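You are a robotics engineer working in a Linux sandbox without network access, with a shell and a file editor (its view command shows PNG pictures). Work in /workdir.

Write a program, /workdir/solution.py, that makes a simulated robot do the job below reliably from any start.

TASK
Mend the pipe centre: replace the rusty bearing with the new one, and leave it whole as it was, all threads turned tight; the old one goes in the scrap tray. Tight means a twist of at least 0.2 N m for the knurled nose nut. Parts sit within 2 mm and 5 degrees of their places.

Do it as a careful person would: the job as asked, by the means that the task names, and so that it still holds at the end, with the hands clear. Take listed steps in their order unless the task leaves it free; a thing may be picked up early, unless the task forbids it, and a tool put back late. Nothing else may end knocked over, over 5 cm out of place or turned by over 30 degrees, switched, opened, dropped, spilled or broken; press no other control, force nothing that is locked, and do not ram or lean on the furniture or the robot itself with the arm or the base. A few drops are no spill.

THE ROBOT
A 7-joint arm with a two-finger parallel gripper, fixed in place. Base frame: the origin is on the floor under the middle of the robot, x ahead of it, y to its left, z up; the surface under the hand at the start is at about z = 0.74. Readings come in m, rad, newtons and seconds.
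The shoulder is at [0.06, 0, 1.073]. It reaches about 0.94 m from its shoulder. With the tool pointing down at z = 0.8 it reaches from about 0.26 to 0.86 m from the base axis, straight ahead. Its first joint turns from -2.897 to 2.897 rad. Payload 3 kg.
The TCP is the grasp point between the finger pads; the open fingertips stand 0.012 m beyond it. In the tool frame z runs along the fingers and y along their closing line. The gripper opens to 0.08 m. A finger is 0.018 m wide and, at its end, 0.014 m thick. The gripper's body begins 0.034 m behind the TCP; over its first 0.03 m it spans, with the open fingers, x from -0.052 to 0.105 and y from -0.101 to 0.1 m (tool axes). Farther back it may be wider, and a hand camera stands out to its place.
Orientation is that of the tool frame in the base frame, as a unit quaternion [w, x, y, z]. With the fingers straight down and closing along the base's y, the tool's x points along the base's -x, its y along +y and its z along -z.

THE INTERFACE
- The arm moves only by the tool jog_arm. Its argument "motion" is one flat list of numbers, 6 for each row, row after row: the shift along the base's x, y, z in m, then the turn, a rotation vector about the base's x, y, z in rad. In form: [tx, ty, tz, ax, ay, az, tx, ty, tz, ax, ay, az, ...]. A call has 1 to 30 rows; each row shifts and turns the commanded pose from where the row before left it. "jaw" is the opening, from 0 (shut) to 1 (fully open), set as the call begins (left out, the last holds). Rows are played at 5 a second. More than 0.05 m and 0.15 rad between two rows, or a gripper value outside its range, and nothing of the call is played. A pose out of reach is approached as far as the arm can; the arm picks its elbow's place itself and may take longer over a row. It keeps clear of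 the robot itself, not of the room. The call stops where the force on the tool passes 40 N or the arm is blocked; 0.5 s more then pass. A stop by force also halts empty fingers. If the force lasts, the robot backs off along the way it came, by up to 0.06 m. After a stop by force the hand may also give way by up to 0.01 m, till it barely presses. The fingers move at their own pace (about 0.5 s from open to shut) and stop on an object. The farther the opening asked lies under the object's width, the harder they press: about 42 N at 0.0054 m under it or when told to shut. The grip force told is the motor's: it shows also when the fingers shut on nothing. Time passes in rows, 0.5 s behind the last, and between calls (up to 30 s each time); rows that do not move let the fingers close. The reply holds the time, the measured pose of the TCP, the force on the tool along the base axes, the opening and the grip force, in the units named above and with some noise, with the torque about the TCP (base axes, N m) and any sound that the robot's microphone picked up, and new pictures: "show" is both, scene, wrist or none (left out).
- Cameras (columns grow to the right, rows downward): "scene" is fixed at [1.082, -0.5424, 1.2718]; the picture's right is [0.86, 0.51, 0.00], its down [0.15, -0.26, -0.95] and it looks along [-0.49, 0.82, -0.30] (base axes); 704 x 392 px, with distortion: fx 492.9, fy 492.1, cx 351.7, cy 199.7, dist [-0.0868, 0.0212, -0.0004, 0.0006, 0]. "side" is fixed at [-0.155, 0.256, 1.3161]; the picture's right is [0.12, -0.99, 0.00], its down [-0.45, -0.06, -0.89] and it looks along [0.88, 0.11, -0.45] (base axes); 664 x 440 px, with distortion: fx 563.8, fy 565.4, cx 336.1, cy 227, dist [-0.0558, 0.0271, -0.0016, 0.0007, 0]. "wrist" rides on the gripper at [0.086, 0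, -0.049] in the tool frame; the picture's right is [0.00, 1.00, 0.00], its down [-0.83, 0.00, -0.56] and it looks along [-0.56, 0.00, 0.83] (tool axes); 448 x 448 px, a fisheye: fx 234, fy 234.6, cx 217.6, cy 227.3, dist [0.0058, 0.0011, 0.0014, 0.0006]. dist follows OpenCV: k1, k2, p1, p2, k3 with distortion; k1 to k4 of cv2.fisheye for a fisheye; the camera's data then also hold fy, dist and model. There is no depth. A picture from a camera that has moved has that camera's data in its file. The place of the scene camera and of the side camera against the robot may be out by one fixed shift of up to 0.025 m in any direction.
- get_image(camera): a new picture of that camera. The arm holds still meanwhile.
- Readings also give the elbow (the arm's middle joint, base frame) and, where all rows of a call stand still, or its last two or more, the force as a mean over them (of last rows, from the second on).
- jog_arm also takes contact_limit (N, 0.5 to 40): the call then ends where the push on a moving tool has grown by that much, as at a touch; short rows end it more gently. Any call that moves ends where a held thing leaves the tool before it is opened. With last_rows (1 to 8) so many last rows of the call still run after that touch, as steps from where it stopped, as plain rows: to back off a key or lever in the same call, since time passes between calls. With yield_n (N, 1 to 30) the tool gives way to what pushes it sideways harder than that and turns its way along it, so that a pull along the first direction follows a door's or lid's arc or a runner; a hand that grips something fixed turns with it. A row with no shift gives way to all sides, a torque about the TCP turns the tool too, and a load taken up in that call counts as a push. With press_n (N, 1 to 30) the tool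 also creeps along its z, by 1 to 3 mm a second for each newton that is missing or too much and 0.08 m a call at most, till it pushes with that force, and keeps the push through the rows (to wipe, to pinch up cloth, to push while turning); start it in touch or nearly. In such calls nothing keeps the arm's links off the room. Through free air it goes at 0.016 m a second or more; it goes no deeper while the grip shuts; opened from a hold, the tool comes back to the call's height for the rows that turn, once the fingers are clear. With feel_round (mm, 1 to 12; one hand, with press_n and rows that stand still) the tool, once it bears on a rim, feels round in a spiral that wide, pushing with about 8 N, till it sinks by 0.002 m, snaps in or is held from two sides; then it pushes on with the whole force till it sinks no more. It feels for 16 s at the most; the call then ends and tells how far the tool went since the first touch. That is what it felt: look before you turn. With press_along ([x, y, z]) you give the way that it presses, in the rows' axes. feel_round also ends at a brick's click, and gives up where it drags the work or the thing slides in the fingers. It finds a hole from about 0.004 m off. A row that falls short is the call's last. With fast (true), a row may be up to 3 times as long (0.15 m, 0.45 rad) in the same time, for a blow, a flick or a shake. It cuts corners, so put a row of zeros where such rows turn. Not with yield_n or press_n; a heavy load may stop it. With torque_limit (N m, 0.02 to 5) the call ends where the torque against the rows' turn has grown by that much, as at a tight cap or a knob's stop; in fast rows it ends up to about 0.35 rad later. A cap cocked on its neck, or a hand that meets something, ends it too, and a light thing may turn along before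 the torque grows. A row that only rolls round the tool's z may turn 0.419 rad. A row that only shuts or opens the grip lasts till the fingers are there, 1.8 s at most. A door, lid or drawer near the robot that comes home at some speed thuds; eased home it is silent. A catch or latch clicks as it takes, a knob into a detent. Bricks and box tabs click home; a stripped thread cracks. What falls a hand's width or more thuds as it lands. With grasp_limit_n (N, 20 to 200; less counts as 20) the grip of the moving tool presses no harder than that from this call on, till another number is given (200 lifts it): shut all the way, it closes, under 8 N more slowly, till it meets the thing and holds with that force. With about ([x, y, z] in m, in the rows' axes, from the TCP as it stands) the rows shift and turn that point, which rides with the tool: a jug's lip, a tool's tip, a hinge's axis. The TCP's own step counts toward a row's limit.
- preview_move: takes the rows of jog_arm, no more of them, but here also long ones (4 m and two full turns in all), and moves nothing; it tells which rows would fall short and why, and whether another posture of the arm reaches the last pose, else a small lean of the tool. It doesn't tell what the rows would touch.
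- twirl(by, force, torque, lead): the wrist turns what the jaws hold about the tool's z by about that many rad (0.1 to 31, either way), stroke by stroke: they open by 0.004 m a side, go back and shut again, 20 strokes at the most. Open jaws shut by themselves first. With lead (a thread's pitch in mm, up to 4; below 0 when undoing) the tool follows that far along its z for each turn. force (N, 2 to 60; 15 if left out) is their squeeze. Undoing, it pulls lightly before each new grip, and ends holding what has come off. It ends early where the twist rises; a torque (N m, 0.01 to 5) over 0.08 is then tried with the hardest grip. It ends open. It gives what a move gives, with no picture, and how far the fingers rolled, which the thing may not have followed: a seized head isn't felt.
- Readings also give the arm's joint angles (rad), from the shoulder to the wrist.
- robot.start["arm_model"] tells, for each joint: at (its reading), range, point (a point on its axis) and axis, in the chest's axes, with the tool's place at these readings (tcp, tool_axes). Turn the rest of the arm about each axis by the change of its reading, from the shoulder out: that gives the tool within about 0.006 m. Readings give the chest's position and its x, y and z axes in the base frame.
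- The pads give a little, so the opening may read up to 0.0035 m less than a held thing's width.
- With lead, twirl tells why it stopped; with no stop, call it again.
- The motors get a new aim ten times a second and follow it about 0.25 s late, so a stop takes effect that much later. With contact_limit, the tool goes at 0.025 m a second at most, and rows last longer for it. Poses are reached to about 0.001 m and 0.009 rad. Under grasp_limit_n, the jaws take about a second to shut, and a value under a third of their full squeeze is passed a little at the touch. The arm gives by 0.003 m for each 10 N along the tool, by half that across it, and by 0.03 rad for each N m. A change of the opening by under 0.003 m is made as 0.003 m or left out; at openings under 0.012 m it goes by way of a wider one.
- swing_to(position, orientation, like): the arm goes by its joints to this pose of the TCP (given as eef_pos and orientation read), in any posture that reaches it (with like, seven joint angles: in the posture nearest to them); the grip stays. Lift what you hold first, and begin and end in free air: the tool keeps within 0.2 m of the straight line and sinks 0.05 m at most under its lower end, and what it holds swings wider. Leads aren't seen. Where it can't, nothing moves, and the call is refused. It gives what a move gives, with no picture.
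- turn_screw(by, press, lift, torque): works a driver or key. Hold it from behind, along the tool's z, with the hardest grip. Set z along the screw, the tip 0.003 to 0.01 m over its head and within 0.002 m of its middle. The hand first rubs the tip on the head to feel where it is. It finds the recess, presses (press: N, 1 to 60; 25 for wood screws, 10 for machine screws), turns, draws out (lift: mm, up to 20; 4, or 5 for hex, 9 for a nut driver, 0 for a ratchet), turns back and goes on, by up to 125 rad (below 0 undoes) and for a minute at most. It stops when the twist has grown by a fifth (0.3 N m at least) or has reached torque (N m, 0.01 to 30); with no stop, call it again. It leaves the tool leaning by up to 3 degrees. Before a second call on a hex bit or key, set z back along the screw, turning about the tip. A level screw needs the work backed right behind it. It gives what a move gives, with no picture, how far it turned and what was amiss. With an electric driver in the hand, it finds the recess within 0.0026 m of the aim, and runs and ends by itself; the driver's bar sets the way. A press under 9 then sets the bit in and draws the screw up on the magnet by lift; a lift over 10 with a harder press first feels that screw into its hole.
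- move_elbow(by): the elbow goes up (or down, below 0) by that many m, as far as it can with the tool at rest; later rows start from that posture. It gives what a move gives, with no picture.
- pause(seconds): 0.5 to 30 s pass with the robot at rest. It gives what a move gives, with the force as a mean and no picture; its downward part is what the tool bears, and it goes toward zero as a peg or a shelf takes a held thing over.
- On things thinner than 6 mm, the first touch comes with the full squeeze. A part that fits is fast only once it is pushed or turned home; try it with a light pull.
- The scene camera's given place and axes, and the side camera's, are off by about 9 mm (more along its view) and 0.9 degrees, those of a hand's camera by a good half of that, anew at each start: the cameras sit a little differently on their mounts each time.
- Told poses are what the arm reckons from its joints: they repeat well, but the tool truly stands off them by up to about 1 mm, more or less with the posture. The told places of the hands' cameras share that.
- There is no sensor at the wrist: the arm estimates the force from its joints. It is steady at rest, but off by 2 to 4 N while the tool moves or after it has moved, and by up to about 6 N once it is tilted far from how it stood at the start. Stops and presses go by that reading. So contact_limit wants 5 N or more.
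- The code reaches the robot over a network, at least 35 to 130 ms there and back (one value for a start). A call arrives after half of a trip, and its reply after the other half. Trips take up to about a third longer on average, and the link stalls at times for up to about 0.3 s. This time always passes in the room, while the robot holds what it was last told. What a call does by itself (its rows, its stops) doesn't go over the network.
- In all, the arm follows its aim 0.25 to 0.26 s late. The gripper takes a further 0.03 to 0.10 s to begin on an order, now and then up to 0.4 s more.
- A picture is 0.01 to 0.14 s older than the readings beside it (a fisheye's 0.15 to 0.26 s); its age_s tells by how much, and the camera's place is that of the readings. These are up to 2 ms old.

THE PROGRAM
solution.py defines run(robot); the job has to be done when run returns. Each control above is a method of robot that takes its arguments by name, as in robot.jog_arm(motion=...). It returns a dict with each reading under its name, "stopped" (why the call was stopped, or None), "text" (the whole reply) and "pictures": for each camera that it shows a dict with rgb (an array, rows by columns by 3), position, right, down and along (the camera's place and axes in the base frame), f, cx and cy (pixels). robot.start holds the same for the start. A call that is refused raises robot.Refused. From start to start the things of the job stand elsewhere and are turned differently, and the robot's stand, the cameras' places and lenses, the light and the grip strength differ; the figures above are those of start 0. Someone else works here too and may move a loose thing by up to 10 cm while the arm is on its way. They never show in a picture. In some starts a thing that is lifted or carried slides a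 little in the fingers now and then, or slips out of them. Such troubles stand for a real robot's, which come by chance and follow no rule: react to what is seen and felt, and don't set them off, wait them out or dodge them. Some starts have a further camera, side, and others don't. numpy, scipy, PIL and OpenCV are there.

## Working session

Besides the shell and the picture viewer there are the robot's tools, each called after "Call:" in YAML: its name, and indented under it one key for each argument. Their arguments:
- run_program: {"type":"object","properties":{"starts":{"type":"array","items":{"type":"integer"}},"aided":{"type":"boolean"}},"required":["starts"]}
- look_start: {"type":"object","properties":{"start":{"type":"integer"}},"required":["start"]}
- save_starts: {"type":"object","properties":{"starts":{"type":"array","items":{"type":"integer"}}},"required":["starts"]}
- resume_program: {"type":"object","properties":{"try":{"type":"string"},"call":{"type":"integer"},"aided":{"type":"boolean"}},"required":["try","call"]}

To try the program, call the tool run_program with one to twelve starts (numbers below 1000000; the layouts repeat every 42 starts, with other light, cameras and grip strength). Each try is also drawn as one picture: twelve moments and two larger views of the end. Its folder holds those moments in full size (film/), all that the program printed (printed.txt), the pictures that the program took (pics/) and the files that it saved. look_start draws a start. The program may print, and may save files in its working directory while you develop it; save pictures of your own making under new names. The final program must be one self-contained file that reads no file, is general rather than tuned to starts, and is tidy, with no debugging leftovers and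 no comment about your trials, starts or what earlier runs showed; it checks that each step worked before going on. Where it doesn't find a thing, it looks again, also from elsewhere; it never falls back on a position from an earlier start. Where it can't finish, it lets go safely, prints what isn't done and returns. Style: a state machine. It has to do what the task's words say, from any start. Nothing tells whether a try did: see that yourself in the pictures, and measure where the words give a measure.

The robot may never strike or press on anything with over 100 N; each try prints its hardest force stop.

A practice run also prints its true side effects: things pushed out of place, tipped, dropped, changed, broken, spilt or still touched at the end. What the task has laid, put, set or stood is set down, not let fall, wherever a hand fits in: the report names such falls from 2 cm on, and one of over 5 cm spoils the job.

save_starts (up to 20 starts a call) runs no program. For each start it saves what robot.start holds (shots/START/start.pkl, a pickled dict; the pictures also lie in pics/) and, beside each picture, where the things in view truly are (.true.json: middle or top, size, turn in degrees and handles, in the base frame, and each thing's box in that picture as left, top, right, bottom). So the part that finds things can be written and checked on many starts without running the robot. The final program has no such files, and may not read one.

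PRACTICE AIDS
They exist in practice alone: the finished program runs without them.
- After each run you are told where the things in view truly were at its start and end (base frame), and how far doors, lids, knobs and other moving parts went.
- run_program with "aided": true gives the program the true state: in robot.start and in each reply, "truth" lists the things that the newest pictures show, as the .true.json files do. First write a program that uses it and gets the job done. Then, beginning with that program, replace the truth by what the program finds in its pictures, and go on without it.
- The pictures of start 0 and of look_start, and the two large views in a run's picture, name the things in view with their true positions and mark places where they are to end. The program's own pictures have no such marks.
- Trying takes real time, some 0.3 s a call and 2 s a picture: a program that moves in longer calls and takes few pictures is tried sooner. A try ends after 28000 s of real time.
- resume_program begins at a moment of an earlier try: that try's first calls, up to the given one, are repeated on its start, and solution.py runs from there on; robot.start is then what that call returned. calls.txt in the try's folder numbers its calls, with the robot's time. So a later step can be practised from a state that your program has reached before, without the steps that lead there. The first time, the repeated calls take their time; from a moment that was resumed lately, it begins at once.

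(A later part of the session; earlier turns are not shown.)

Call:
run_program:
  starts: [1,4,7,10,12,16,26,30,31,33,36,37]
  aided: true

```text
start 1: the program ran to its end; ended at 22 s after 11 calls; force stops 0; side effects: none; picture: runs/011_start1/film.png
truly, at the start (base frame, m): new bearing middle [0.439, 0.795, 0.746], turned -98.0 degrees; centre cone middle [0.488, 0.488, 0.802], turned -45.0 degrees; retaining collar middle [0.488, 0.488, 0.828], turned -45.0 degrees; knurled nose nut middle [0.488, 0.488, 0.838], turned -45.0 degrees; centre scrap top [0.663, 0.34, 0.744], turned -6.0 degrees; scrap tray middle [0.663, 0.34, 0.752], turned -6.0 degrees; leaflet middle [0.706, 0.589, 0.873], turned -47.0 degrees
truly, at the end (base frame, m): new bearing middle [0.439, 0.795, 0.746], turned -98.0 degrees; centre cone middle [0.488, 0.488, 0.802], turned -45.0 degrees; retaining collar middle [0.488, 0.488, 0.828], turned -45.0 degrees; knurled nose nut middle [0.488, 0.488, 0.838], turned -45.0 degrees; centre scrap top [0.663, 0.34, 0.744], turned -6.0 degrees; leaflet middle [0.706, 0.589, 0.873], turned -47.0 degrees; scrap tray middle [0.663, 0.34, 0.752], turned -6.0 degrees
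1[jog ] t=1.2 p=[0.363, 0.4257, 1.1498] yaw=0.000 F=[0.4, -1.0, -1.2] Tz=-0.25 w=0.08 g=0.1 
2[jog survey] t=3.9 p=[0.1441, 0.4929, 1.1498] yaw=1.402 F=[0.9, -0.4, -0.9] Tz=-0.13 w=0.08 g=0.0 
3[jog survey] t=5.9 p=[0.3901, 0.3765, 1.15] yaw=0.854 F=[-1.7, -0.3, -0.2] Tz=-0.16 w=0.08 g=0.1 
4[jog survey] t=7.9 p=[0.537, 0.1483, 1.1503] yaw=0.303 F=[-0.8, -0.3, -0.4] Tz=-0.38 w=0.08 g=0.0 
5[jog high] t=10.5 p=[0.5262, 0.5339, 1.0997] yaw=0.849 F=[1.2, 0.7, -1.4] Tz=-0.1 w=0.08 g=0.0 
6[jog ] t=11.5 p=[0.4874, 0.4887, 1.0995] yaw=0.849 F=[-0.5, 1.8, -0.2] Tz=-0.24 w=0.08 g=0.0 
7[jog mid] t=12.8 p=[0.4879, 0.4887, 0.959] yaw=0.849 F=[-0.9, 0.5, 0.4] Tz=-0.19 w=0.08 g=0.1 
8[jog low] t=13.8 p=[0.4872, 0.4887, 0.8836] yaw=0.849 F=[-0.5, 0.5, -1.0] Tz=-0.11 w=0.08 g=0.1 
9[jog low] t=16.0 p=[0.4875, 0.4887, 0.8823] yaw=-0.251 F=[-0.1, -0.3, 0.0] Tz=-0.03 w=0.08 g=0.1 
10[jog low] t=20.0 p=[0.4881, 0.4888, 0.8828] yaw=2.055 F=[0.2, 0.6, -0.2] Tz=-0.16 w=0.08 g=0.0 
11[jog low] t=22.4 p=[0.4879, 0.4889, 0.8828] yaw=3.252 F=[0.6, 0.2, -0.1] Tz=-0.08 w=0.08 g=0.1

start 4: the program ran to its end; ended at 22 s after 11 calls; force stops 0; side effects: none; picture: runs/011_start4/film.png
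truly, at the start (base frame, m): new bearing middle [0.515, 0.669, 0.746], turned -138.0 degrees; centre cone middle [0.594, 0.523, 0.802], turned -45.0 degrees; retaining collar middle [0.594, 0.523, 0.828], turned -45.0 degrees; knurled nose nut middle [0.594, 0.523, 0.838], turned -45.0 degrees; centre scrap top [0.797, 0.308, 0.744], turned -29.0 degrees
truly, at the end (base frame, m): new bearing middle [0.515, 0.669, 0.746], turned -138.0 degrees; centre cone middle [0.594, 0.523, 0.802], turned -45.0 degrees; retaining collar middle [0.594, 0.523, 0.828], turned -45.0 degrees; knurled nose nut middle [0.594, 0.523, 0.838], turned -45.0 degrees; centre scrap top [0.797, 0.308, 0.744], turned -29.0 degrees; leaflet middle [0.793, 0.57, 0.873], turned -45.0 degrees; scrap tray middle [0.797, 0.308, 0.752], turned -29.0 degrees
1[jog ] t=1.2 p=[0.3171, 0.4611, 1.1504] yaw=0.000 F=[-1.0, 0.0, 0.4] Tz=-0.15 w=0.0799 g=0.1 
2[jog survey] t=3.7 p=[0.1813, 0.4851, 1.1493] yaw=1.325 F=[-0.7, 0.5, 1.1] Tz=-0.18 w=0.0799 g=0.0 
3[jog survey] t=5.7 p=[0.417, 0.3499, 1.1499] yaw=0.777 F=[-0.9, -0.5, 0.2] Tz=-0.23 w=0.0799 g=0.1 
4[jog survey] t=7.7 p=[0.5463, 0.1119, 1.1493] yaw=0.222 F=[-0.1, -0.9, 0.7] Tz=-0.09 w=0.0799 g=0.1 
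5[jog high] t=10.5 p=[0.6028, 0.5324, 1.1011] yaw=0.771 F=[-0.5, 0.1, 1.1] Tz=-0.19 w=0.0799 g=0.1 
6[jog ] t=11.2 p=[0.5941, 0.5232, 1.0998] yaw=0.771 F=[-0.3, 0.5, -0.7] Tz=-0.14 w=0.0799 g=0.0 
7[jog mid] t=12.7 p=[0.5935, 0.5231, 0.9578] yaw=0.771 F=[-0.7, 0.9, 0.7] Tz=-0.1 w=0.0799 g=0.1 
8[jog low] t=13.7 p=[0.5938, 0.5241, 0.8843] yaw=0.771 F=[-1.5, -0.3, 0.8] Tz=-0.18 w=0.0799 g=0.1 
9[jog low] t=16.0 p=[0.5936, 0.524, 0.8839] yaw=-0.323 F=[-2.5, 0.3, 0.2] Tz=-0.15 w=0.0799 g=0.1 
10[jog low] t=19.9 p=[0.5936, 0.5233, 0.8834] yaw=1.977 F=[0.3, -0.1, 0.0] Tz=-0.21 w=0.0799 g=0.0 
11[jog low] t=22.3 p=[0.5939, 0.5235, 0.8835] yaw=3.178 F=[-2.1, 0.5, 0.3] Tz=-0.27 w=0.0799 g=0.1

start 7: the program ran to its end; ended at 24 s after 11 calls; force stops 0; side effects: none; picture: runs/011_start7/film.png
truly, at the start (base frame, m): new bearing middle [0.533, 0.395, 0.746], turned 76.0 degrees; centre cone middle [0.573, 0.502, 0.802], turned 135.0 degrees; retaining collar middle [0.573, 0.502, 0.828], turned 135.0 degrees; knurled nose nut middle [0.573, 0.502, 0.838], turned 135.0 degrees; centre scrap top [0.288, 0.718, 0.744], turned 143.0 degrees; shim case middle [0.007, 0.573, 0.757], turned 129.0 degrees
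truly, at the end (base frame, m): new bearing middle [0.533, 0.395, 0.746], turned 76.0 degrees; centre cone middle [0.573, 0.502, 0.802], turned 135.0 degrees; retaining collar middle [0.573, 0.502, 0.828], turned 135.0 degrees; knurled nose nut middle [0.573, 0.502, 0.838], turned 135.0 degrees; centre scrap top [0.288, 0.718, 0.744], turned 143.0 degrees; leaflet middle [0.428, 0.264, 0.873], turned 140.0 degrees; scrap tray middle [0.288, 0.718, 0.752], turned 143.0 degrees
1[jog ] t=1.5 p=[-0.0203, 0.5087, 1.1501] yaw=0.000 F=[-0.4, -0.2, 1.0] Tz=-0.04 w=0.08 g=0.0 
2[jog survey] t=4.0 p=[0.1826, 0.4851, 1.1497] yaw=1.327 F=[-0.1, -0.5, -0.9] Tz=0.07 w=0.08 g=0.0 
3[jog survey] t=6.2 p=[0.4174, 0.3495, 1.1499] yaw=0.775 F=[0.3, -0.8, 0.4] Tz=0.13 w=0.08 g=0.1 
4[jog survey] t=8.2 p=[0.5475, 0.1103, 1.1507] yaw=0.226 F=[-0.7, 0.4, 2.4] Tz=-0.03 w=0.08 g=0.1 
5[jog high] t=11.7 p=[0.6046, 0.5306, 1.1015] yaw=0.773 F=[0.2, -1.2, -0.1] Tz=0.02 w=0.08 g=0.1 
6[jog ] t=13.4 p=[0.573, 0.5023, 1.1001] yaw=0.773 F=[0.2, 0.3, 0.7] Tz=-0.08 w=0.08 g=0.0 
7[jog mid] t=14.9 p=[0.5732, 0.502, 0.958] yaw=0.771 F=[-0.1, -1.9, -0.3] Tz=0.19 w=0.08 g=0.0 
8[jog low] t=16.0 p=[0.573, 0.5023, 0.883] yaw=0.773 F=[0.0, 0.5, -0.7] Tz=0.02 w=0.08 g=0.2 
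9[jog low] t=18.2 p=[0.5735, 0.5022, 0.8828] yaw=-0.332 F=[0.1, 0.5, -0.7] Tz=0.04 w=0.08 g=0.1 
10[jog low] t=22.1 p=[0.5737, 0.5022, 0.8837] yaw=1.974 F=[0.0, -0.1, 0.1] Tz=-0.07 w=0.08 g=0.0 
11[jog low] t=24.5 p=[0.5735, 0.5024, 0.8827] yaw=3.176 F=[-0.8, -1.5, 0.4] Tz=-0.03 w=0.08 g=0.2

start 10: the program ran to its end; ended at 25 s after 11 calls; force stops 0; side effects: none; picture: runs/011_start10/film.png
truly, at the start (base frame, m): new bearing middle [0.638, 0.398, 0.746], turned 111.0 degrees; centre cone middle [0.573, 0.502, 0.802], turned 135.0 degrees; retaining collar middle [0.573, 0.502, 0.828], turned 135.0 degrees; knurled nose nut middle [0.573, 0.502, 0.838], turned 135.0 degrees; centre scrap top [0.276, 0.618, 0.744], turned 151.0 degrees; shim case middle [0.007, 0.573, 0.757], turned 129.0 degrees; scrap tray middle [0.276, 0.618, 0.752], turned 151.0 degrees
truly, at the end (base frame, m): new bearing middle [0.638, 0.398, 0.746], turned 111.0 degrees; centre cone middle [0.573, 0.502, 0.802], turned 135.0 degrees; retaining collar middle [0.573, 0.502, 0.828], turned 135.0 degrees; knurled nose nut middle [0.573, 0.502, 0.838], turned 135.0 degrees; centre scrap top [0.276, 0.618, 0.744], turned 151.0 degrees; leaflet middle [0.46, 0.296, 0.873], turned 123.0 degrees; scrap tray middle [0.276, 0.618, 0.752], turned 151.0 degrees
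1[jog ] t=1.4 p=[0.1094, 0.4868, 1.1508] yaw=0.000 F=[1.4, -0.8, -0.5] Tz=0.06 w=0.08 g=0.1 
2[jog survey] t=4.0 p=[0.1826, 0.4851, 1.1502] yaw=1.333 F=[0.1, 0.5, -0.4] Tz=0.29 w=0.08 g=0.0 
3[jog survey] t=6.8 p=[0.4168, 0.3509, 1.1497] yaw=0.775 F=[1.6, 1.7, 1.1] Tz=0.06 w=0.08 g=0.0 
4[jog survey] t=8.9 p=[0.5476, 0.1119, 1.1506] yaw=0.222 F=[2.4, 0.6, 0.2] Tz=-0.09 w=0.08 g=0.0 
5[jog high] t=12.5 p=[0.6042, 0.5316, 1.1016] yaw=0.773 F=[0.8, 1.7, -0.4] Tz=0.1 w=0.08 g=0.1 
6[jog ] t=13.6 p=[0.574, 0.5021, 1.1012] yaw=0.773 F=[0.0, 0.1, 0.7] Tz=0.03 w=0.08 g=0.0 
7[jog mid] t=15.0 p=[0.5736, 0.502, 0.9585] yaw=0.773 F=[0.7, 1.9, -0.6] Tz=0.06 w=0.08 g=0.0 
8[jog low] t=16.0 p=[0.5743, 0.5018, 0.8846] yaw=0.773 F=[2.4, 1.3, -0.4] Tz=0.14 w=0.08 g=0.0 
9[jog low] t=18.3 p=[0.5739, 0.502, 0.8842] yaw=-0.330 F=[1.0, 1.7, -1.3] Tz=0.1 w=0.08 g=0.0 
10[jog low] t=22.3 p=[0.5735, 0.5013, 0.884] yaw=1.977 F=[-0.9, 1.2, -0.5] Tz=-0.02 w=0.08 g=0.0 
11[jog low] t=24.7 p=[0.5741, 0.5022, 0.8844] yaw=3.180 F=[1.4, -0.3, -0.5] Tz=-0.04 w=0.08 g=0.0

start 12: the program ran to its end; ended at 26 s after 11 calls; force stops 0; side effects: none; picture: runs/011_start12/film.png
truly, at the start (base frame, m): new bearing middle [0.237, 0.82, 0.746], turned 52.0 degrees; centre cone middle [0.417, 0.559, 0.802], turned -45.0 degrees; retaining collar middle [0.417, 0.559, 0.828], turned -45.0 degrees; knurled nose nut middle [0.417, 0.559, 0.838], turned -45.0 degrees; centre scrap top [0.554, 0.355, 0.744], turned -10.0 degrees
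truly, at the end (base frame, m): new bearing middle [0.237, 0.82, 0.746], turned 52.0 degrees; centre cone middle [0.417, 0.559, 0.802], turned -45.0 degrees; retaining collar middle [0.417, 0.559, 0.828], turned -45.0 degrees; knurled nose nut middle [0.417, 0.559, 0.838], turned -45.0 degrees; centre scrap top [0.554, 0.355, 0.744], turned -10.0 degrees; leaflet middle [0.558, 0.791, 0.873], turned -50.0 degrees; scrap tray middle [0.554, 0.355, 0.752], turned -10.0 degrees
1[jog ] t=1.4 p=[-0.019, 0.4192, 1.15] yaw=-0.002 F=[0.0, -0.4, 0.6] Tz=0.01 w=0.08 g=0.1 
2[jog survey] t=4.5 p=[0.0698, 0.4999, 1.1502] yaw=1.557 F=[1.2, -0.5, 1.2] Tz=0.05 w=0.08 g=0.0 
3[jog survey] t=6.5 p=[0.3299, 0.4215, 1.1502] yaw=1.002 F=[0.4, 0.2, 1.2] Tz=0.02 w=0.08 g=0.0 
4[jog survey] t=9.4 p=[0.5097, 0.2195, 1.1505] yaw=0.458 F=[0.0, -1.0, 0.9] Tz=-0.06 w=0.08 g=0.2 
5[jog high] t=12.8 p=[0.4504, 0.6089, 1.101] yaw=1.002 F=[-0.2, 0.5, 0.9] Tz=0.04 w=0.08 g=0.1 
6[jog ] t=14.6 p=[0.4179, 0.5592, 1.1005] yaw=1.002 F=[0.5, 0.4, 0.3] Tz=0.06 w=0.08 g=0.1 
7[jog mid] t=16.1 p=[0.4178, 0.56, 0.9582] yaw=1.002 F=[-0.6, -0.7, 1.1] Tz=-0.05 w=0.08 g=0.0 
8[jog low] t=17.3 p=[0.4181, 0.5597, 0.8829] yaw=1.002 F=[-0.1, -0.6, 1.8] Tz=0.0 w=0.08 g=0.0 
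9[jog low] t=19.5 p=[0.4186, 0.5595, 0.8833] yaw=-0.096 F=[-1.3, -0.7, 2.0] Tz=-0.03 w=0.08 g=0.0 
10[jog low] t=23.6 p=[0.4183, 0.5593, 0.8833] yaw=2.208 F=[0.7, -0.4, -0.3] Tz=-0.01 w=0.08 g=0.1 
11[jog low] t=26.0 p=[0.4179, 0.5598, 0.8831] yaw=3.408 F=[0.4, 0.3, 0.3] Tz=-0.01 w=0.08 g=0.2

start 16: the program ran to its end; ended at 24 s after 11 calls; force stops 0; side effects: none; picture: runs/011_start16/film.png
truly, at the start (base frame, m): new bearing middle [0.425, 0.675, 0.746], turned -120.0 degrees; centre cone middle [0.559, 0.488, 0.802], turned -45.0 degrees; retaining collar middle [0.559, 0.488, 0.828], turned -45.0 degrees; knurled nose nut middle [0.559, 0.488, 0.838], turned -45.0 degrees; centre scrap top [0.85, 0.311, 0.744], turned -7.0 degrees
truly, at the end (base frame, m): new bearing middle [0.425, 0.675, 0.746], turned -120.0 degrees; centre cone middle [0.559, 0.488, 0.802], turned -45.0 degrees; retaining collar middle [0.559, 0.488, 0.828], turned -45.0 degrees; knurled nose nut middle [0.559, 0.488, 0.838], turned -45.0 degrees; centre scrap top [0.85, 0.311, 0.744], turned -7.0 degrees; leaflet middle [0.702, 0.713, 0.873], turned -55.0 degrees; scrap tray middle [0.85, 0.311, 0.752], turned -7.0 degrees
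1[jog ] t=1.2 p=[0.4606, 0.2839, 1.1505] yaw=0.000 F=[-0.3, -0.8, -0.2] Tz=-0.22 w=0.0799 g=0.1 
2[jog survey] t=2.7 p=[0.5484, 0.1107, 1.1502] yaw=0.229 F=[0.3, -0.1, -1.1] Tz=-0.06 w=0.0799 g=0.1 
3[jog survey] t=5.5 p=[0.4179, 0.3488, 1.1502] yaw=0.771 F=[-1.3, -0.1, 0.5] Tz=-0.12 w=0.0799 g=0.1 
4[jog survey] t=7.4 p=[0.1823, 0.4849, 1.1497] yaw=1.327 F=[-0.2, -1.5, 0.7] Tz=-0.07 w=0.0799 g=0.1 
5[jog high] t=10.4 p=[0.6029, 0.5295, 1.1] yaw=0.773 F=[0.2, -0.8, 0.6] Tz=-0.02 w=0.0799 g=0.1 
6[jog ] t=12.2 p=[0.5598, 0.4892, 1.1004] yaw=0.771 F=[-0.8, 0.1, 0.7] Tz=-0.11 w=0.0799 g=0.0 
7[jog mid] t=14.3 p=[0.5601, 0.4878, 0.9584] yaw=0.771 F=[1.0, -0.5, 0.4] Tz=0.02 w=0.0799 g=0.1 
8[jog low] t=15.2 p=[0.5605, 0.4883, 0.8842] yaw=0.771 F=[-1.4, -1.5, -0.8] Tz=-0.01 w=0.0799 g=0.1 
9[jog low] t=17.4 p=[0.5601, 0.4881, 0.8838] yaw=-0.327 F=[-0.3, -0.7, 0.9] Tz=0.06 w=0.0799 g=0.1 
10[jog low] t=21.4 p=[0.5604, 0.4879, 0.8841] yaw=1.977 F=[0.2, -1.2, -1.1] Tz=0.01 w=0.0799 g=0.0 
11[jog low] t=23.7 p=[0.5597, 0.4879, 0.884] yaw=3.176 F=[1.3, 0.3, 1.0] Tz=-0.04 w=0.0799 g=0.2

start 26: the program ran to its end; ended at 23 s after 11 calls; force stops 0; side effects: none; picture: runs/011_start26/film.png
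truly, at the start (base frame, m): new bearing middle [0.364, 0.66, 0.746], turned -169.0 degrees; centre cone middle [0.629, 0.559, 0.802], turned -45.0 degrees; retaining collar middle [0.629, 0.559, 0.828], turned -45.0 degrees; knurled nose nut middle [0.629, 0.559, 0.838], turned -45.0 degrees; centre scrap top [0.763, 0.3, 0.744], turned -61.0 degrees
truly, at the end (base frame, m): new bearing middle [0.364, 0.66, 0.746], turned -169.0 degrees; centre cone middle [0.629, 0.559, 0.802], turned -45.0 degrees; retaining collar middle [0.629, 0.559, 0.828], turned -45.0 degrees; knurled nose nut middle [0.629, 0.559, 0.838], turned -45.0 degrees; centre scrap top [0.763, 0.3, 0.744], turned -61.0 degrees; leaflet middle [0.842, 0.695, 0.873], turned -47.0 degrees; scrap tray middle [0.763, 0.3, 0.752], turned -61.0 degrees
1[jog ] t=1.0 p=[0.1573, 0.4874, 1.1495] yaw=0.002 F=[-0.3, -1.0, -0.6] Tz=-0.01 w=0.0799 g=0.1 
2[jog survey] t=3.6 p=[0.1809, 0.4855, 1.15] yaw=1.331 F=[-0.9, -1.4, -0.8] Tz=0.1 w=0.0799 g=0.0 
3[jog survey] t=5.8 p=[0.4172, 0.3505, 1.1495] yaw=0.775 F=[-0.2, -0.1, -2.3] Tz=-0.12 w=0.0799 g=0.0 
4[jog survey] t=7.8 p=[0.5477, 0.1119, 1.1492] yaw=0.224 F=[-1.4, -0.4, -0.2] Tz=0.02 w=0.0799 g=0.1 
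5[jog high] t=10.7 p=[0.6031, 0.5327, 1.1009] yaw=0.773 F=[-1.2, -0.4, -0.2] Tz=-0.02 w=0.0799 g=0.1 
6[jog ] t=11.8 p=[0.6089, 0.5378, 1.0995] yaw=0.775 F=[-0.7, 0.1, -2.0] Tz=0.02 w=0.0799 g=0.1  out of reach, approached as far as the arm can: row 1 (row 1: the arm is stretched; short by 0.03 m and 0.0 rad)
7[jog mid] t=13.3 p=[0.6086, 0.5386, 0.9585] yaw=0.775 F=[-0.5, -2.4, -0.1] Tz=0.05 w=0.0799 g=0.0 
8[jog low] t=14.3 p=[0.6086, 0.5382, 0.8836] yaw=0.775 F=[-2.6, 0.2, 1.3] Tz=0.01 w=0.0799 g=0.0 
9[jog low] t=16.5 p=[0.6087, 0.5377, 0.8832] yaw=-0.327 F=[-1.0, 0.0, -0.4] Tz=-0.16 w=0.0799 g=0.1 
10[jog low] t=20.6 p=[0.6086, 0.5382, 0.8831] yaw=1.979 F=[0.3, -1.4, -1.9] Tz=-0.03 w=0.0799 g=0.0 
11[jog low] t=22.9 p=[0.6087, 0.5377, 0.8831] yaw=3.178 F=[-0.5, -0.9, -1.0] Tz=-0.14 w=0.0799 g=0.1

start 30: the program ran to its end; ended at 23 s after 11 calls; force stops 0; side effects: none; picture: runs/011_start30/film.png
truly, at the start (base frame, m): new bearing middle [0.521, 0.451, 0.746], turned -151.0 degrees; centre cone middle [0.64, 0.45, 0.802], turned -90.0 degrees; retaining collar middle [0.64, 0.45, 0.828], turned -90.0 degrees; knurled nose nut middle [0.64, 0.45, 0.838], turned -90.0 degrees; centre scrap top [0.768, 0.186, 0.744], turned -115.0 degrees
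truly, at the end (base frame, m): new bearing middle [0.521, 0.451, 0.746], turned -151.0 degrees; centre cone middle [0.64, 0.45, 0.802], turned -90.0 degrees; retaining collar middle [0.64, 0.45, 0.828], turned -90.0 degrees; knurled nose nut middle [0.64, 0.45, 0.838], turned -90.0 degrees; centre scrap top [0.768, 0.186, 0.744], turned -115.0 degrees; leaflet middle [0.905, 0.507, 0.873], turned -94.0 degrees; scrap tray middle [0.768, 0.186, 0.752], turned -115.0 degrees
1[jog ] t=1.0 p=[0.4705, 0.091, 1.1501] yaw=0.000 F=[1.6, 0.0, -2.6] Tz=0.06 w=0.0799 g=0.0 
2[jog survey] t=2.2 p=[0.5569, 0.0545, 1.1506] yaw=0.114 F=[-0.3, 1.8, -1.8] Tz=0.05 w=0.0799 g=0.0 
3[jog survey] t=5.0 p=[0.4551, 0.3063, 1.1501] yaw=0.660 F=[0.0, -0.7, -0.9] Tz=0.02 w=0.0799 g=0.0 
4[jog survey] t=7.0 p=[0.2362, 0.4674, 1.1497] yaw=1.213 F=[2.5, 0.7, -1.3] Tz=0.01 w=0.0799 g=0.1 
5[jog high] t=10.6 p=[0.6592, 0.4657, 1.1006] yaw=0.662 F=[0.2, 0.5, -0.9] Tz=0.1 w=0.0799 g=0.0 
6[jog ] t=11.6 p=[0.6389, 0.4504, 1.1008] yaw=0.662 F=[0.2, 1.1, -0.2] Tz=0.19 w=0.0799 g=0.1 
7[jog mid] t=13.2 p=[0.6386, 0.4498, 0.9589] yaw=0.662 F=[-0.1, 1.1, -1.5] Tz=0.06 w=0.0799 g=0.0 
8[jog low] t=14.4 p=[0.6383, 0.4503, 0.884] yaw=0.662 F=[-0.3, 0.1, -1.5] Tz=0.1 w=0.0799 g=0.0 
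9[jog low] t=16.8 p=[0.6389, 0.4497, 0.8842] yaw=-0.438 F=[0.3, 0.5, -2.3] Tz=0.02 w=0.0799 g=0.1 
10[jog low] t=20.8 p=[0.6389, 0.4501, 0.8843] yaw=1.859 F=[-0.1, 0.4, -0.6] Tz=-0.04 w=0.0799 g=0.1 
11[jog low] t=23.2 p=[0.6385, 0.4503, 0.8841] yaw=3.066 F=[0.4, 1.2, -0.3] Tz=0.13 w=0.0799 g=0.1

start 31: the program ran to its end; ended at 23 s after 11 calls; force stops 0; side effects: none; picture: runs/011_start31/film.png
truly, at the start (base frame, m): new bearing middle [0.498, 0.612, 0.746], turned -174.0 degrees; centre cone middle [0.453, 0.523, 0.802], turned -45.0 degrees; retaining collar middle [0.453, 0.523, 0.828], turned -45.0 degrees; knurled nose nut middle [0.453, 0.523, 0.838], turned -45.0 degrees; centre scrap top [0.699, 0.473, 0.744], turned -50.0 degrees
truly, at the end (base frame, m): new bearing middle [0.498, 0.612, 0.746], turned -174.0 degrees; centre cone middle [0.453, 0.523, 0.802], turned -45.0 degrees; retaining collar middle [0.453, 0.523, 0.828], turned -45.0 degrees; knurled nose nut middle [0.453, 0.523, 0.838], turned -45.0 degrees; centre scrap top [0.699, 0.473, 0.744], turned -50.0 degrees; scrap tray middle [0.699, 0.473, 0.752], turned -50.0 degrees; leaflet middle [0.574, 0.794, 0.873], turned -36.0 degrees
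1[jog ] t=1.0 p=[0.1612, 0.4664, 1.1492] yaw=0.000 F=[-0.8, 0.2, -1.9] Tz=-0.06 w=0.08 g=0.0 
2[jog survey] t=3.8 p=[0.1073, 0.4981, 1.1495] yaw=1.476 F=[0.6, -1.9, -0.5] Tz=0.06 w=0.08 g=0.0 
3[jog survey] t=5.8 p=[0.3607, 0.4002, 1.1496] yaw=0.923 F=[-0.6, -0.6, -1.2] Tz=0.02 w=0.08 g=0.0 
4[jog survey] t=7.8 p=[0.5249, 0.184, 1.1497] yaw=0.376 F=[0.9, 0.8, -0.1] Tz=0.05 w=0.08 g=0.0 
5[jog high] t=10.4 p=[0.4888, 0.5716, 1.1006] yaw=0.925 F=[-0.8, -0.8, -0.8] Tz=-0.01 w=0.08 g=0.1 
6[jog ] t=11.5 p=[0.4525, 0.5237, 1.0999] yaw=0.925 F=[-1.0, -1.2, 0.8] Tz=0.11 w=0.08 g=0.0 
7[jog mid] t=12.9 p=[0.4533, 0.5233, 0.9584] yaw=0.925 F=[-1.0, -0.9, 0.6] Tz=-0.06 w=0.08 g=0.1 
8[jog low] t=13.9 p=[0.4532, 0.5231, 0.8829] yaw=0.925 F=[-0.8, -0.4, 0.0] Tz=-0.12 w=0.08 g=0.0 
9[jog low] t=16.1 p=[0.4531, 0.5239, 0.8828] yaw=-0.176 F=[0.2, 0.5, -0.8] Tz=-0.02 w=0.08 g=0.0 
10[jog low] t=20.1 p=[0.453, 0.5238, 0.883] yaw=2.131 F=[-0.2, -1.0, 0.1] Tz=0.05 w=0.08 g=0.0 
11[jog low] t=22.6 p=[0.453, 0.5244, 0.8833] yaw=3.328 F=[0.2, -0.6, 0.8] Tz=0.06 w=0.08 g=0.1

start 33: the program ran to its end; ended at 23 s after 11 calls; force stops 0; side effects: none; picture: runs/011_start33/film.png
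truly, at the start (base frame, m): new bearing middle [0.558, 0.337, 0.746], turned 80.0 degrees; centre cone middle [0.573, 0.502, 0.802], turned 135.0 degrees; retaining collar middle [0.573, 0.502, 0.828], turned 135.0 degrees; knurled nose nut middle [0.573, 0.502, 0.838], turned 135.0 degrees; centre scrap top [0.383, 0.643, 0.744], turned 145.0 degrees; shim case middle [0.007, 0.573, 0.757], turned 129.0 degrees; leaflet middle [0.36, 0.27, 0.873], turned 138.0 degrees; scrap tray middle [0.383, 0.643, 0.752], turned 145.0 degrees
truly, at the end (base frame, m): new bearing middle [0.558, 0.337, 0.746], turned 80.0 degrees; centre cone middle [0.573, 0.502, 0.802], turned 135.0 degrees; retaining collar middle [0.573, 0.502, 0.828], turned 135.0 degrees; knurled nose nut middle [0.573, 0.502, 0.838], turned 135.0 degrees; centre scrap top [0.383, 0.643, 0.744], turned 145.0 degrees; scrap tray middle [0.383, 0.643, 0.752], turned 145.0 degrees; leaflet middle [0.36, 0.27, 0.873], turned 138.0 degrees
1[jog ] t=1.2 p=[0.1632, 0.4763, 1.1496] yaw=0.002 F=[-0.1, 0.9, -0.5] Tz=0.02 w=0.0801 g=0.0 
2[jog survey] t=3.7 p=[0.1825, 0.4843, 1.1496] yaw=1.323 F=[0.5, -1.0, -0.1] Tz=-0.08 w=0.0801 g=0.0 
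3[jog survey] t=5.7 p=[0.4181, 0.3493, 1.1501] yaw=0.778 F=[0.0, -1.4, -1.1] Tz=-0.01 w=0.0801 g=0.0 
4[jog survey] t=7.8 p=[0.5479, 0.1103, 1.1496] yaw=0.229 F=[-0.5, -1.5, -1.5] Tz=0.01 w=0.0801 g=0.0 
5[jog high] t=10.9 p=[0.6041, 0.5315, 1.1001] yaw=0.773 F=[-0.8, -0.5, 0.4] Tz=0.11 w=0.0801 g=0.1 
6[jog ] t=11.8 p=[0.5737, 0.5014, 1.1001] yaw=0.773 F=[0.5, -0.8, -2.5] Tz=-0.04 w=0.0801 g=0.0 
7[jog mid] t=13.2 p=[0.5739, 0.5012, 0.9593] yaw=0.771 F=[0.6, 0.8, 0.1] Tz=-0.11 w=0.0801 g=0.0 
8[jog low] t=14.1 p=[0.5738, 0.5011, 0.8842] yaw=0.771 F=[1.0, 0.8, 1.2] Tz=0.08 w=0.0801 g=0.0 
9[jog low] t=16.3 p=[0.5735, 0.5012, 0.8837] yaw=-0.327 F=[-0.6, 0.7, -2.4] Tz=-0.03 w=0.0801 g=0.0 
10[jog low] t=20.3 p=[0.573, 0.5012, 0.8834] yaw=1.977 F=[-1.0, -0.1, -0.7] Tz=0.11 w=0.0801 g=0.2 
11[jog low] t=22.6 p=[0.5733, 0.5024, 0.8831] yaw=3.178 F=[0.5, -0.1, -0.5] Tz=-0.11 w=0.0801 g=0.1

start 36: the program ran to its end; ended at 23 s after 11 calls; force stops 0; side effects: none; picture: runs/011_start36/film.png
truly, at the start (base frame, m): new bearing middle [0.666, 0.561, 0.746], turned -54.0 degrees; centre cone middle [0.594, 0.523, 0.802], turned -45.0 degrees; retaining collar middle [0.594, 0.523, 0.828], turned -45.0 degrees; knurled nose nut middle [0.594, 0.523, 0.838], turned -45.0 degrees; centre scrap top [0.735, 0.303, 0.744], turned -30.0 degrees
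truly, at the end (base frame, m): new bearing middle [0.666, 0.561, 0.746], turned -54.0 degrees; centre cone middle [0.594, 0.523, 0.802], turned -45.0 degrees; retaining collar middle [0.594, 0.523, 0.828], turned -45.0 degrees; knurled nose nut middle [0.594, 0.523, 0.838], turned -45.0 degrees; centre scrap top [0.735, 0.303, 0.744], turned -30.0 degrees; leaflet middle [0.839, 0.675, 0.873], turned -64.0 degrees; scrap tray middle [0.735, 0.303, 0.752], turned -30.0 degrees
1[jog ] t=1.2 p=[0.4507, -0.0516, 1.1503] yaw=0.000 F=[-1.3, -0.1, -1.9] Tz=0.07 w=0.0799 g=0.0 
2[jog survey] t=3.5 p=[0.5468, 0.1106, 1.1509] yaw=0.224 F=[1.2, 0.2, -0.2] Tz=0.05 w=0.0799 g=0.0 
3[jog survey] t=5.6 p=[0.4169, 0.3493, 1.1509] yaw=0.777 F=[-0.1, 0.2, -0.7] Tz=-0.08 w=0.0799 g=0.0 
4[jog survey] t=8.3 p=[0.1828, 0.484, 1.1501] yaw=1.323 F=[0.2, -0.8, -0.1] Tz=-0.02 w=0.0799 g=0.0 
5[jog high] t=11.1 p=[0.6035, 0.532, 1.1005] yaw=0.777 F=[-1.1, 0.2, -0.2] Tz=-0.06 w=0.0799 g=0.1 
6[jog ] t=12.1 p=[0.5955, 0.5235, 1.1006] yaw=0.775 F=[1.2, -0.7, -0.6] Tz=-0.01 w=0.0799 g=0.2 
7[jog mid] t=13.4 p=[0.5953, 0.5229, 0.9586] yaw=0.775 F=[0.6, 1.2, 0.7] Tz=0.01 w=0.0799 g=0.1 
8[jog low] t=14.6 p=[0.5946, 0.5231, 0.8831] yaw=0.775 F=[0.2, 1.4, -1.6] Tz=-0.13 w=0.0799 g=0.0 
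9[jog low] t=16.7 p=[0.595, 0.5231, 0.8836] yaw=-0.327 F=[-0.5, -1.2, -1.1] Tz=-0.04 w=0.0799 g=0.1 
10[jog low] t=20.7 p=[0.5946, 0.5229, 0.8832] yaw=1.977 F=[0.7, 0.3, -0.8] Tz=0.1 w=0.0799 g=0.0 
11[jog low] t=23.1 p=[0.5948, 0.5227, 0.8839] yaw=3.182 F=[0.9, -1.5, -0.4] Tz=-0.05 w=0.0799 g=0.1

start 37: the program ran to its end; ended at 21 s after 11 calls; force stops 0; side effects: none; picture: runs/011_start37/film.png
truly, at the start (base frame, m): new bearing middle [0.616, 0.23, 0.746], turned 88.0 degrees; centre cone middle [0.64, 0.1, 0.802], turned -90.0 degrees; retaining collar middle [0.64, 0.1, 0.828], turned -90.0 degrees; knurled nose nut middle [0.64, 0.1, 0.838], turned -90.0 degrees; centre scrap top [0.651, -0.19, 0.744], turned -119.0 degrees
truly, at the end (base frame, m): new bearing middle [0.616, 0.23, 0.746], turned 88.0 degrees; centre cone middle [0.64, 0.1, 0.802], turned -90.0 degrees; retaining collar middle [0.64, 0.1, 0.828], turned -90.0 degrees; knurled nose nut middle [0.64, 0.1, 0.838], turned -90.0 degrees; centre scrap top [0.651, -0.19, 0.744], turned -119.0 degrees; leaflet middle [0.922, 0.175, 0.873], turned -103.0 degrees; scrap tray middle [0.651, -0.19, 0.752], turned -119.0 degrees
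1[jog ] t=1.2 p=[0.3738, 0.3285, 1.1507] yaw=0.000 F=[-0.1, -0.6, 0.1] Tz=-0.07 w=0.08 g=0.2 
2[jog survey] t=2.9 p=[0.4355, 0.3304, 1.1503] yaw=0.721 F=[0.5, -0.5, 0.0] Tz=-0.11 w=0.08 g=0.0 
3[jog survey] t=4.9 p=[0.5527, 0.0853, 1.1506] yaw=0.172 F=[1.4, -0.5, -0.7] Tz=0.01 w=0.08 g=0.0 
4[jog survey] t=6.8 p=[0.5246, -0.1858, 1.1504] yaw=-0.376 F=[0.4, 0.1, -0.9] Tz=0.05 w=0.08 g=0.1 
5[jog high] t=9.2 p=[0.6988, 0.1103, 1.0997] yaw=0.174 F=[-0.1, -1.0, 0.6] Tz=0.04 w=0.08 g=0.0 
6[jog ] t=10.1 p=[0.6395, 0.1003, 1.0994] yaw=0.172 F=[0.3, -0.2, 0.0] Tz=-0.05 w=0.08 g=0.1 
7[jog mid] t=11.5 p=[0.64, 0.0992, 0.9581] yaw=0.172 F=[0.0, 0.4, 0.7] Tz=0.06 w=0.08 g=0.1 
8[jog low] t=12.4 p=[0.6397, 0.1002, 0.8828] yaw=0.172 F=[-0.3, -0.4, 0.3] Tz=0.09 w=0.08 g=0.1 
9[jog low] t=14.6 p=[0.6397, 0.1004, 0.8823] yaw=-0.929 F=[0.9, 0.5, 0.8] Tz=-0.08 w=0.08 g=0.0 
10[jog low] t=18.5 p=[0.6398, 0.1004, 0.8828] yaw=1.371 F=[2.0, -0.5, -0.6] Tz=-0.07 w=0.08 g=0.1 
11[jog low] t=20.9 p=[0.6397, 0.1003, 0.8825] yaw=2.570 F=[1.2, 0.3, -0.2] Tz=-0.06 w=0.08 g=0.0
```

```bash
cd /workdir
python3 - <<'E'
import pickle,cv2,numpy as np
rows=[]
for s in (7,36):
    L=pickle.load(open(f'runs/011_start{s}/log.pkl','rb'))
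    ims=[l[3]['pictures']['wrist']['rgb'][...,::-1] for l in L if l[3]['pictures']]
    rows.append(np.hstack(ims[:4]))
h=[]
for f,(x,y,w) in (('shots/0/pics/000_scene.png',(110,60,150)),('shots/16/pics/000_scene.png',(220,30,140)),('shots/22/pics/000_scene.png',(240,30,140)),('shots/10/pics/000_side.png',(400,130,240))):
    h.append(cv2.resize(cv2.imread(f)[y:y+w,x:x+w],(448,448),interpolation=cv2.INTER_CUBIC))
rows.append(np.hstack(h))
cv2.imwrite('pics/m.png',np.vstack(rows))
E
```

```text
(no output)
```

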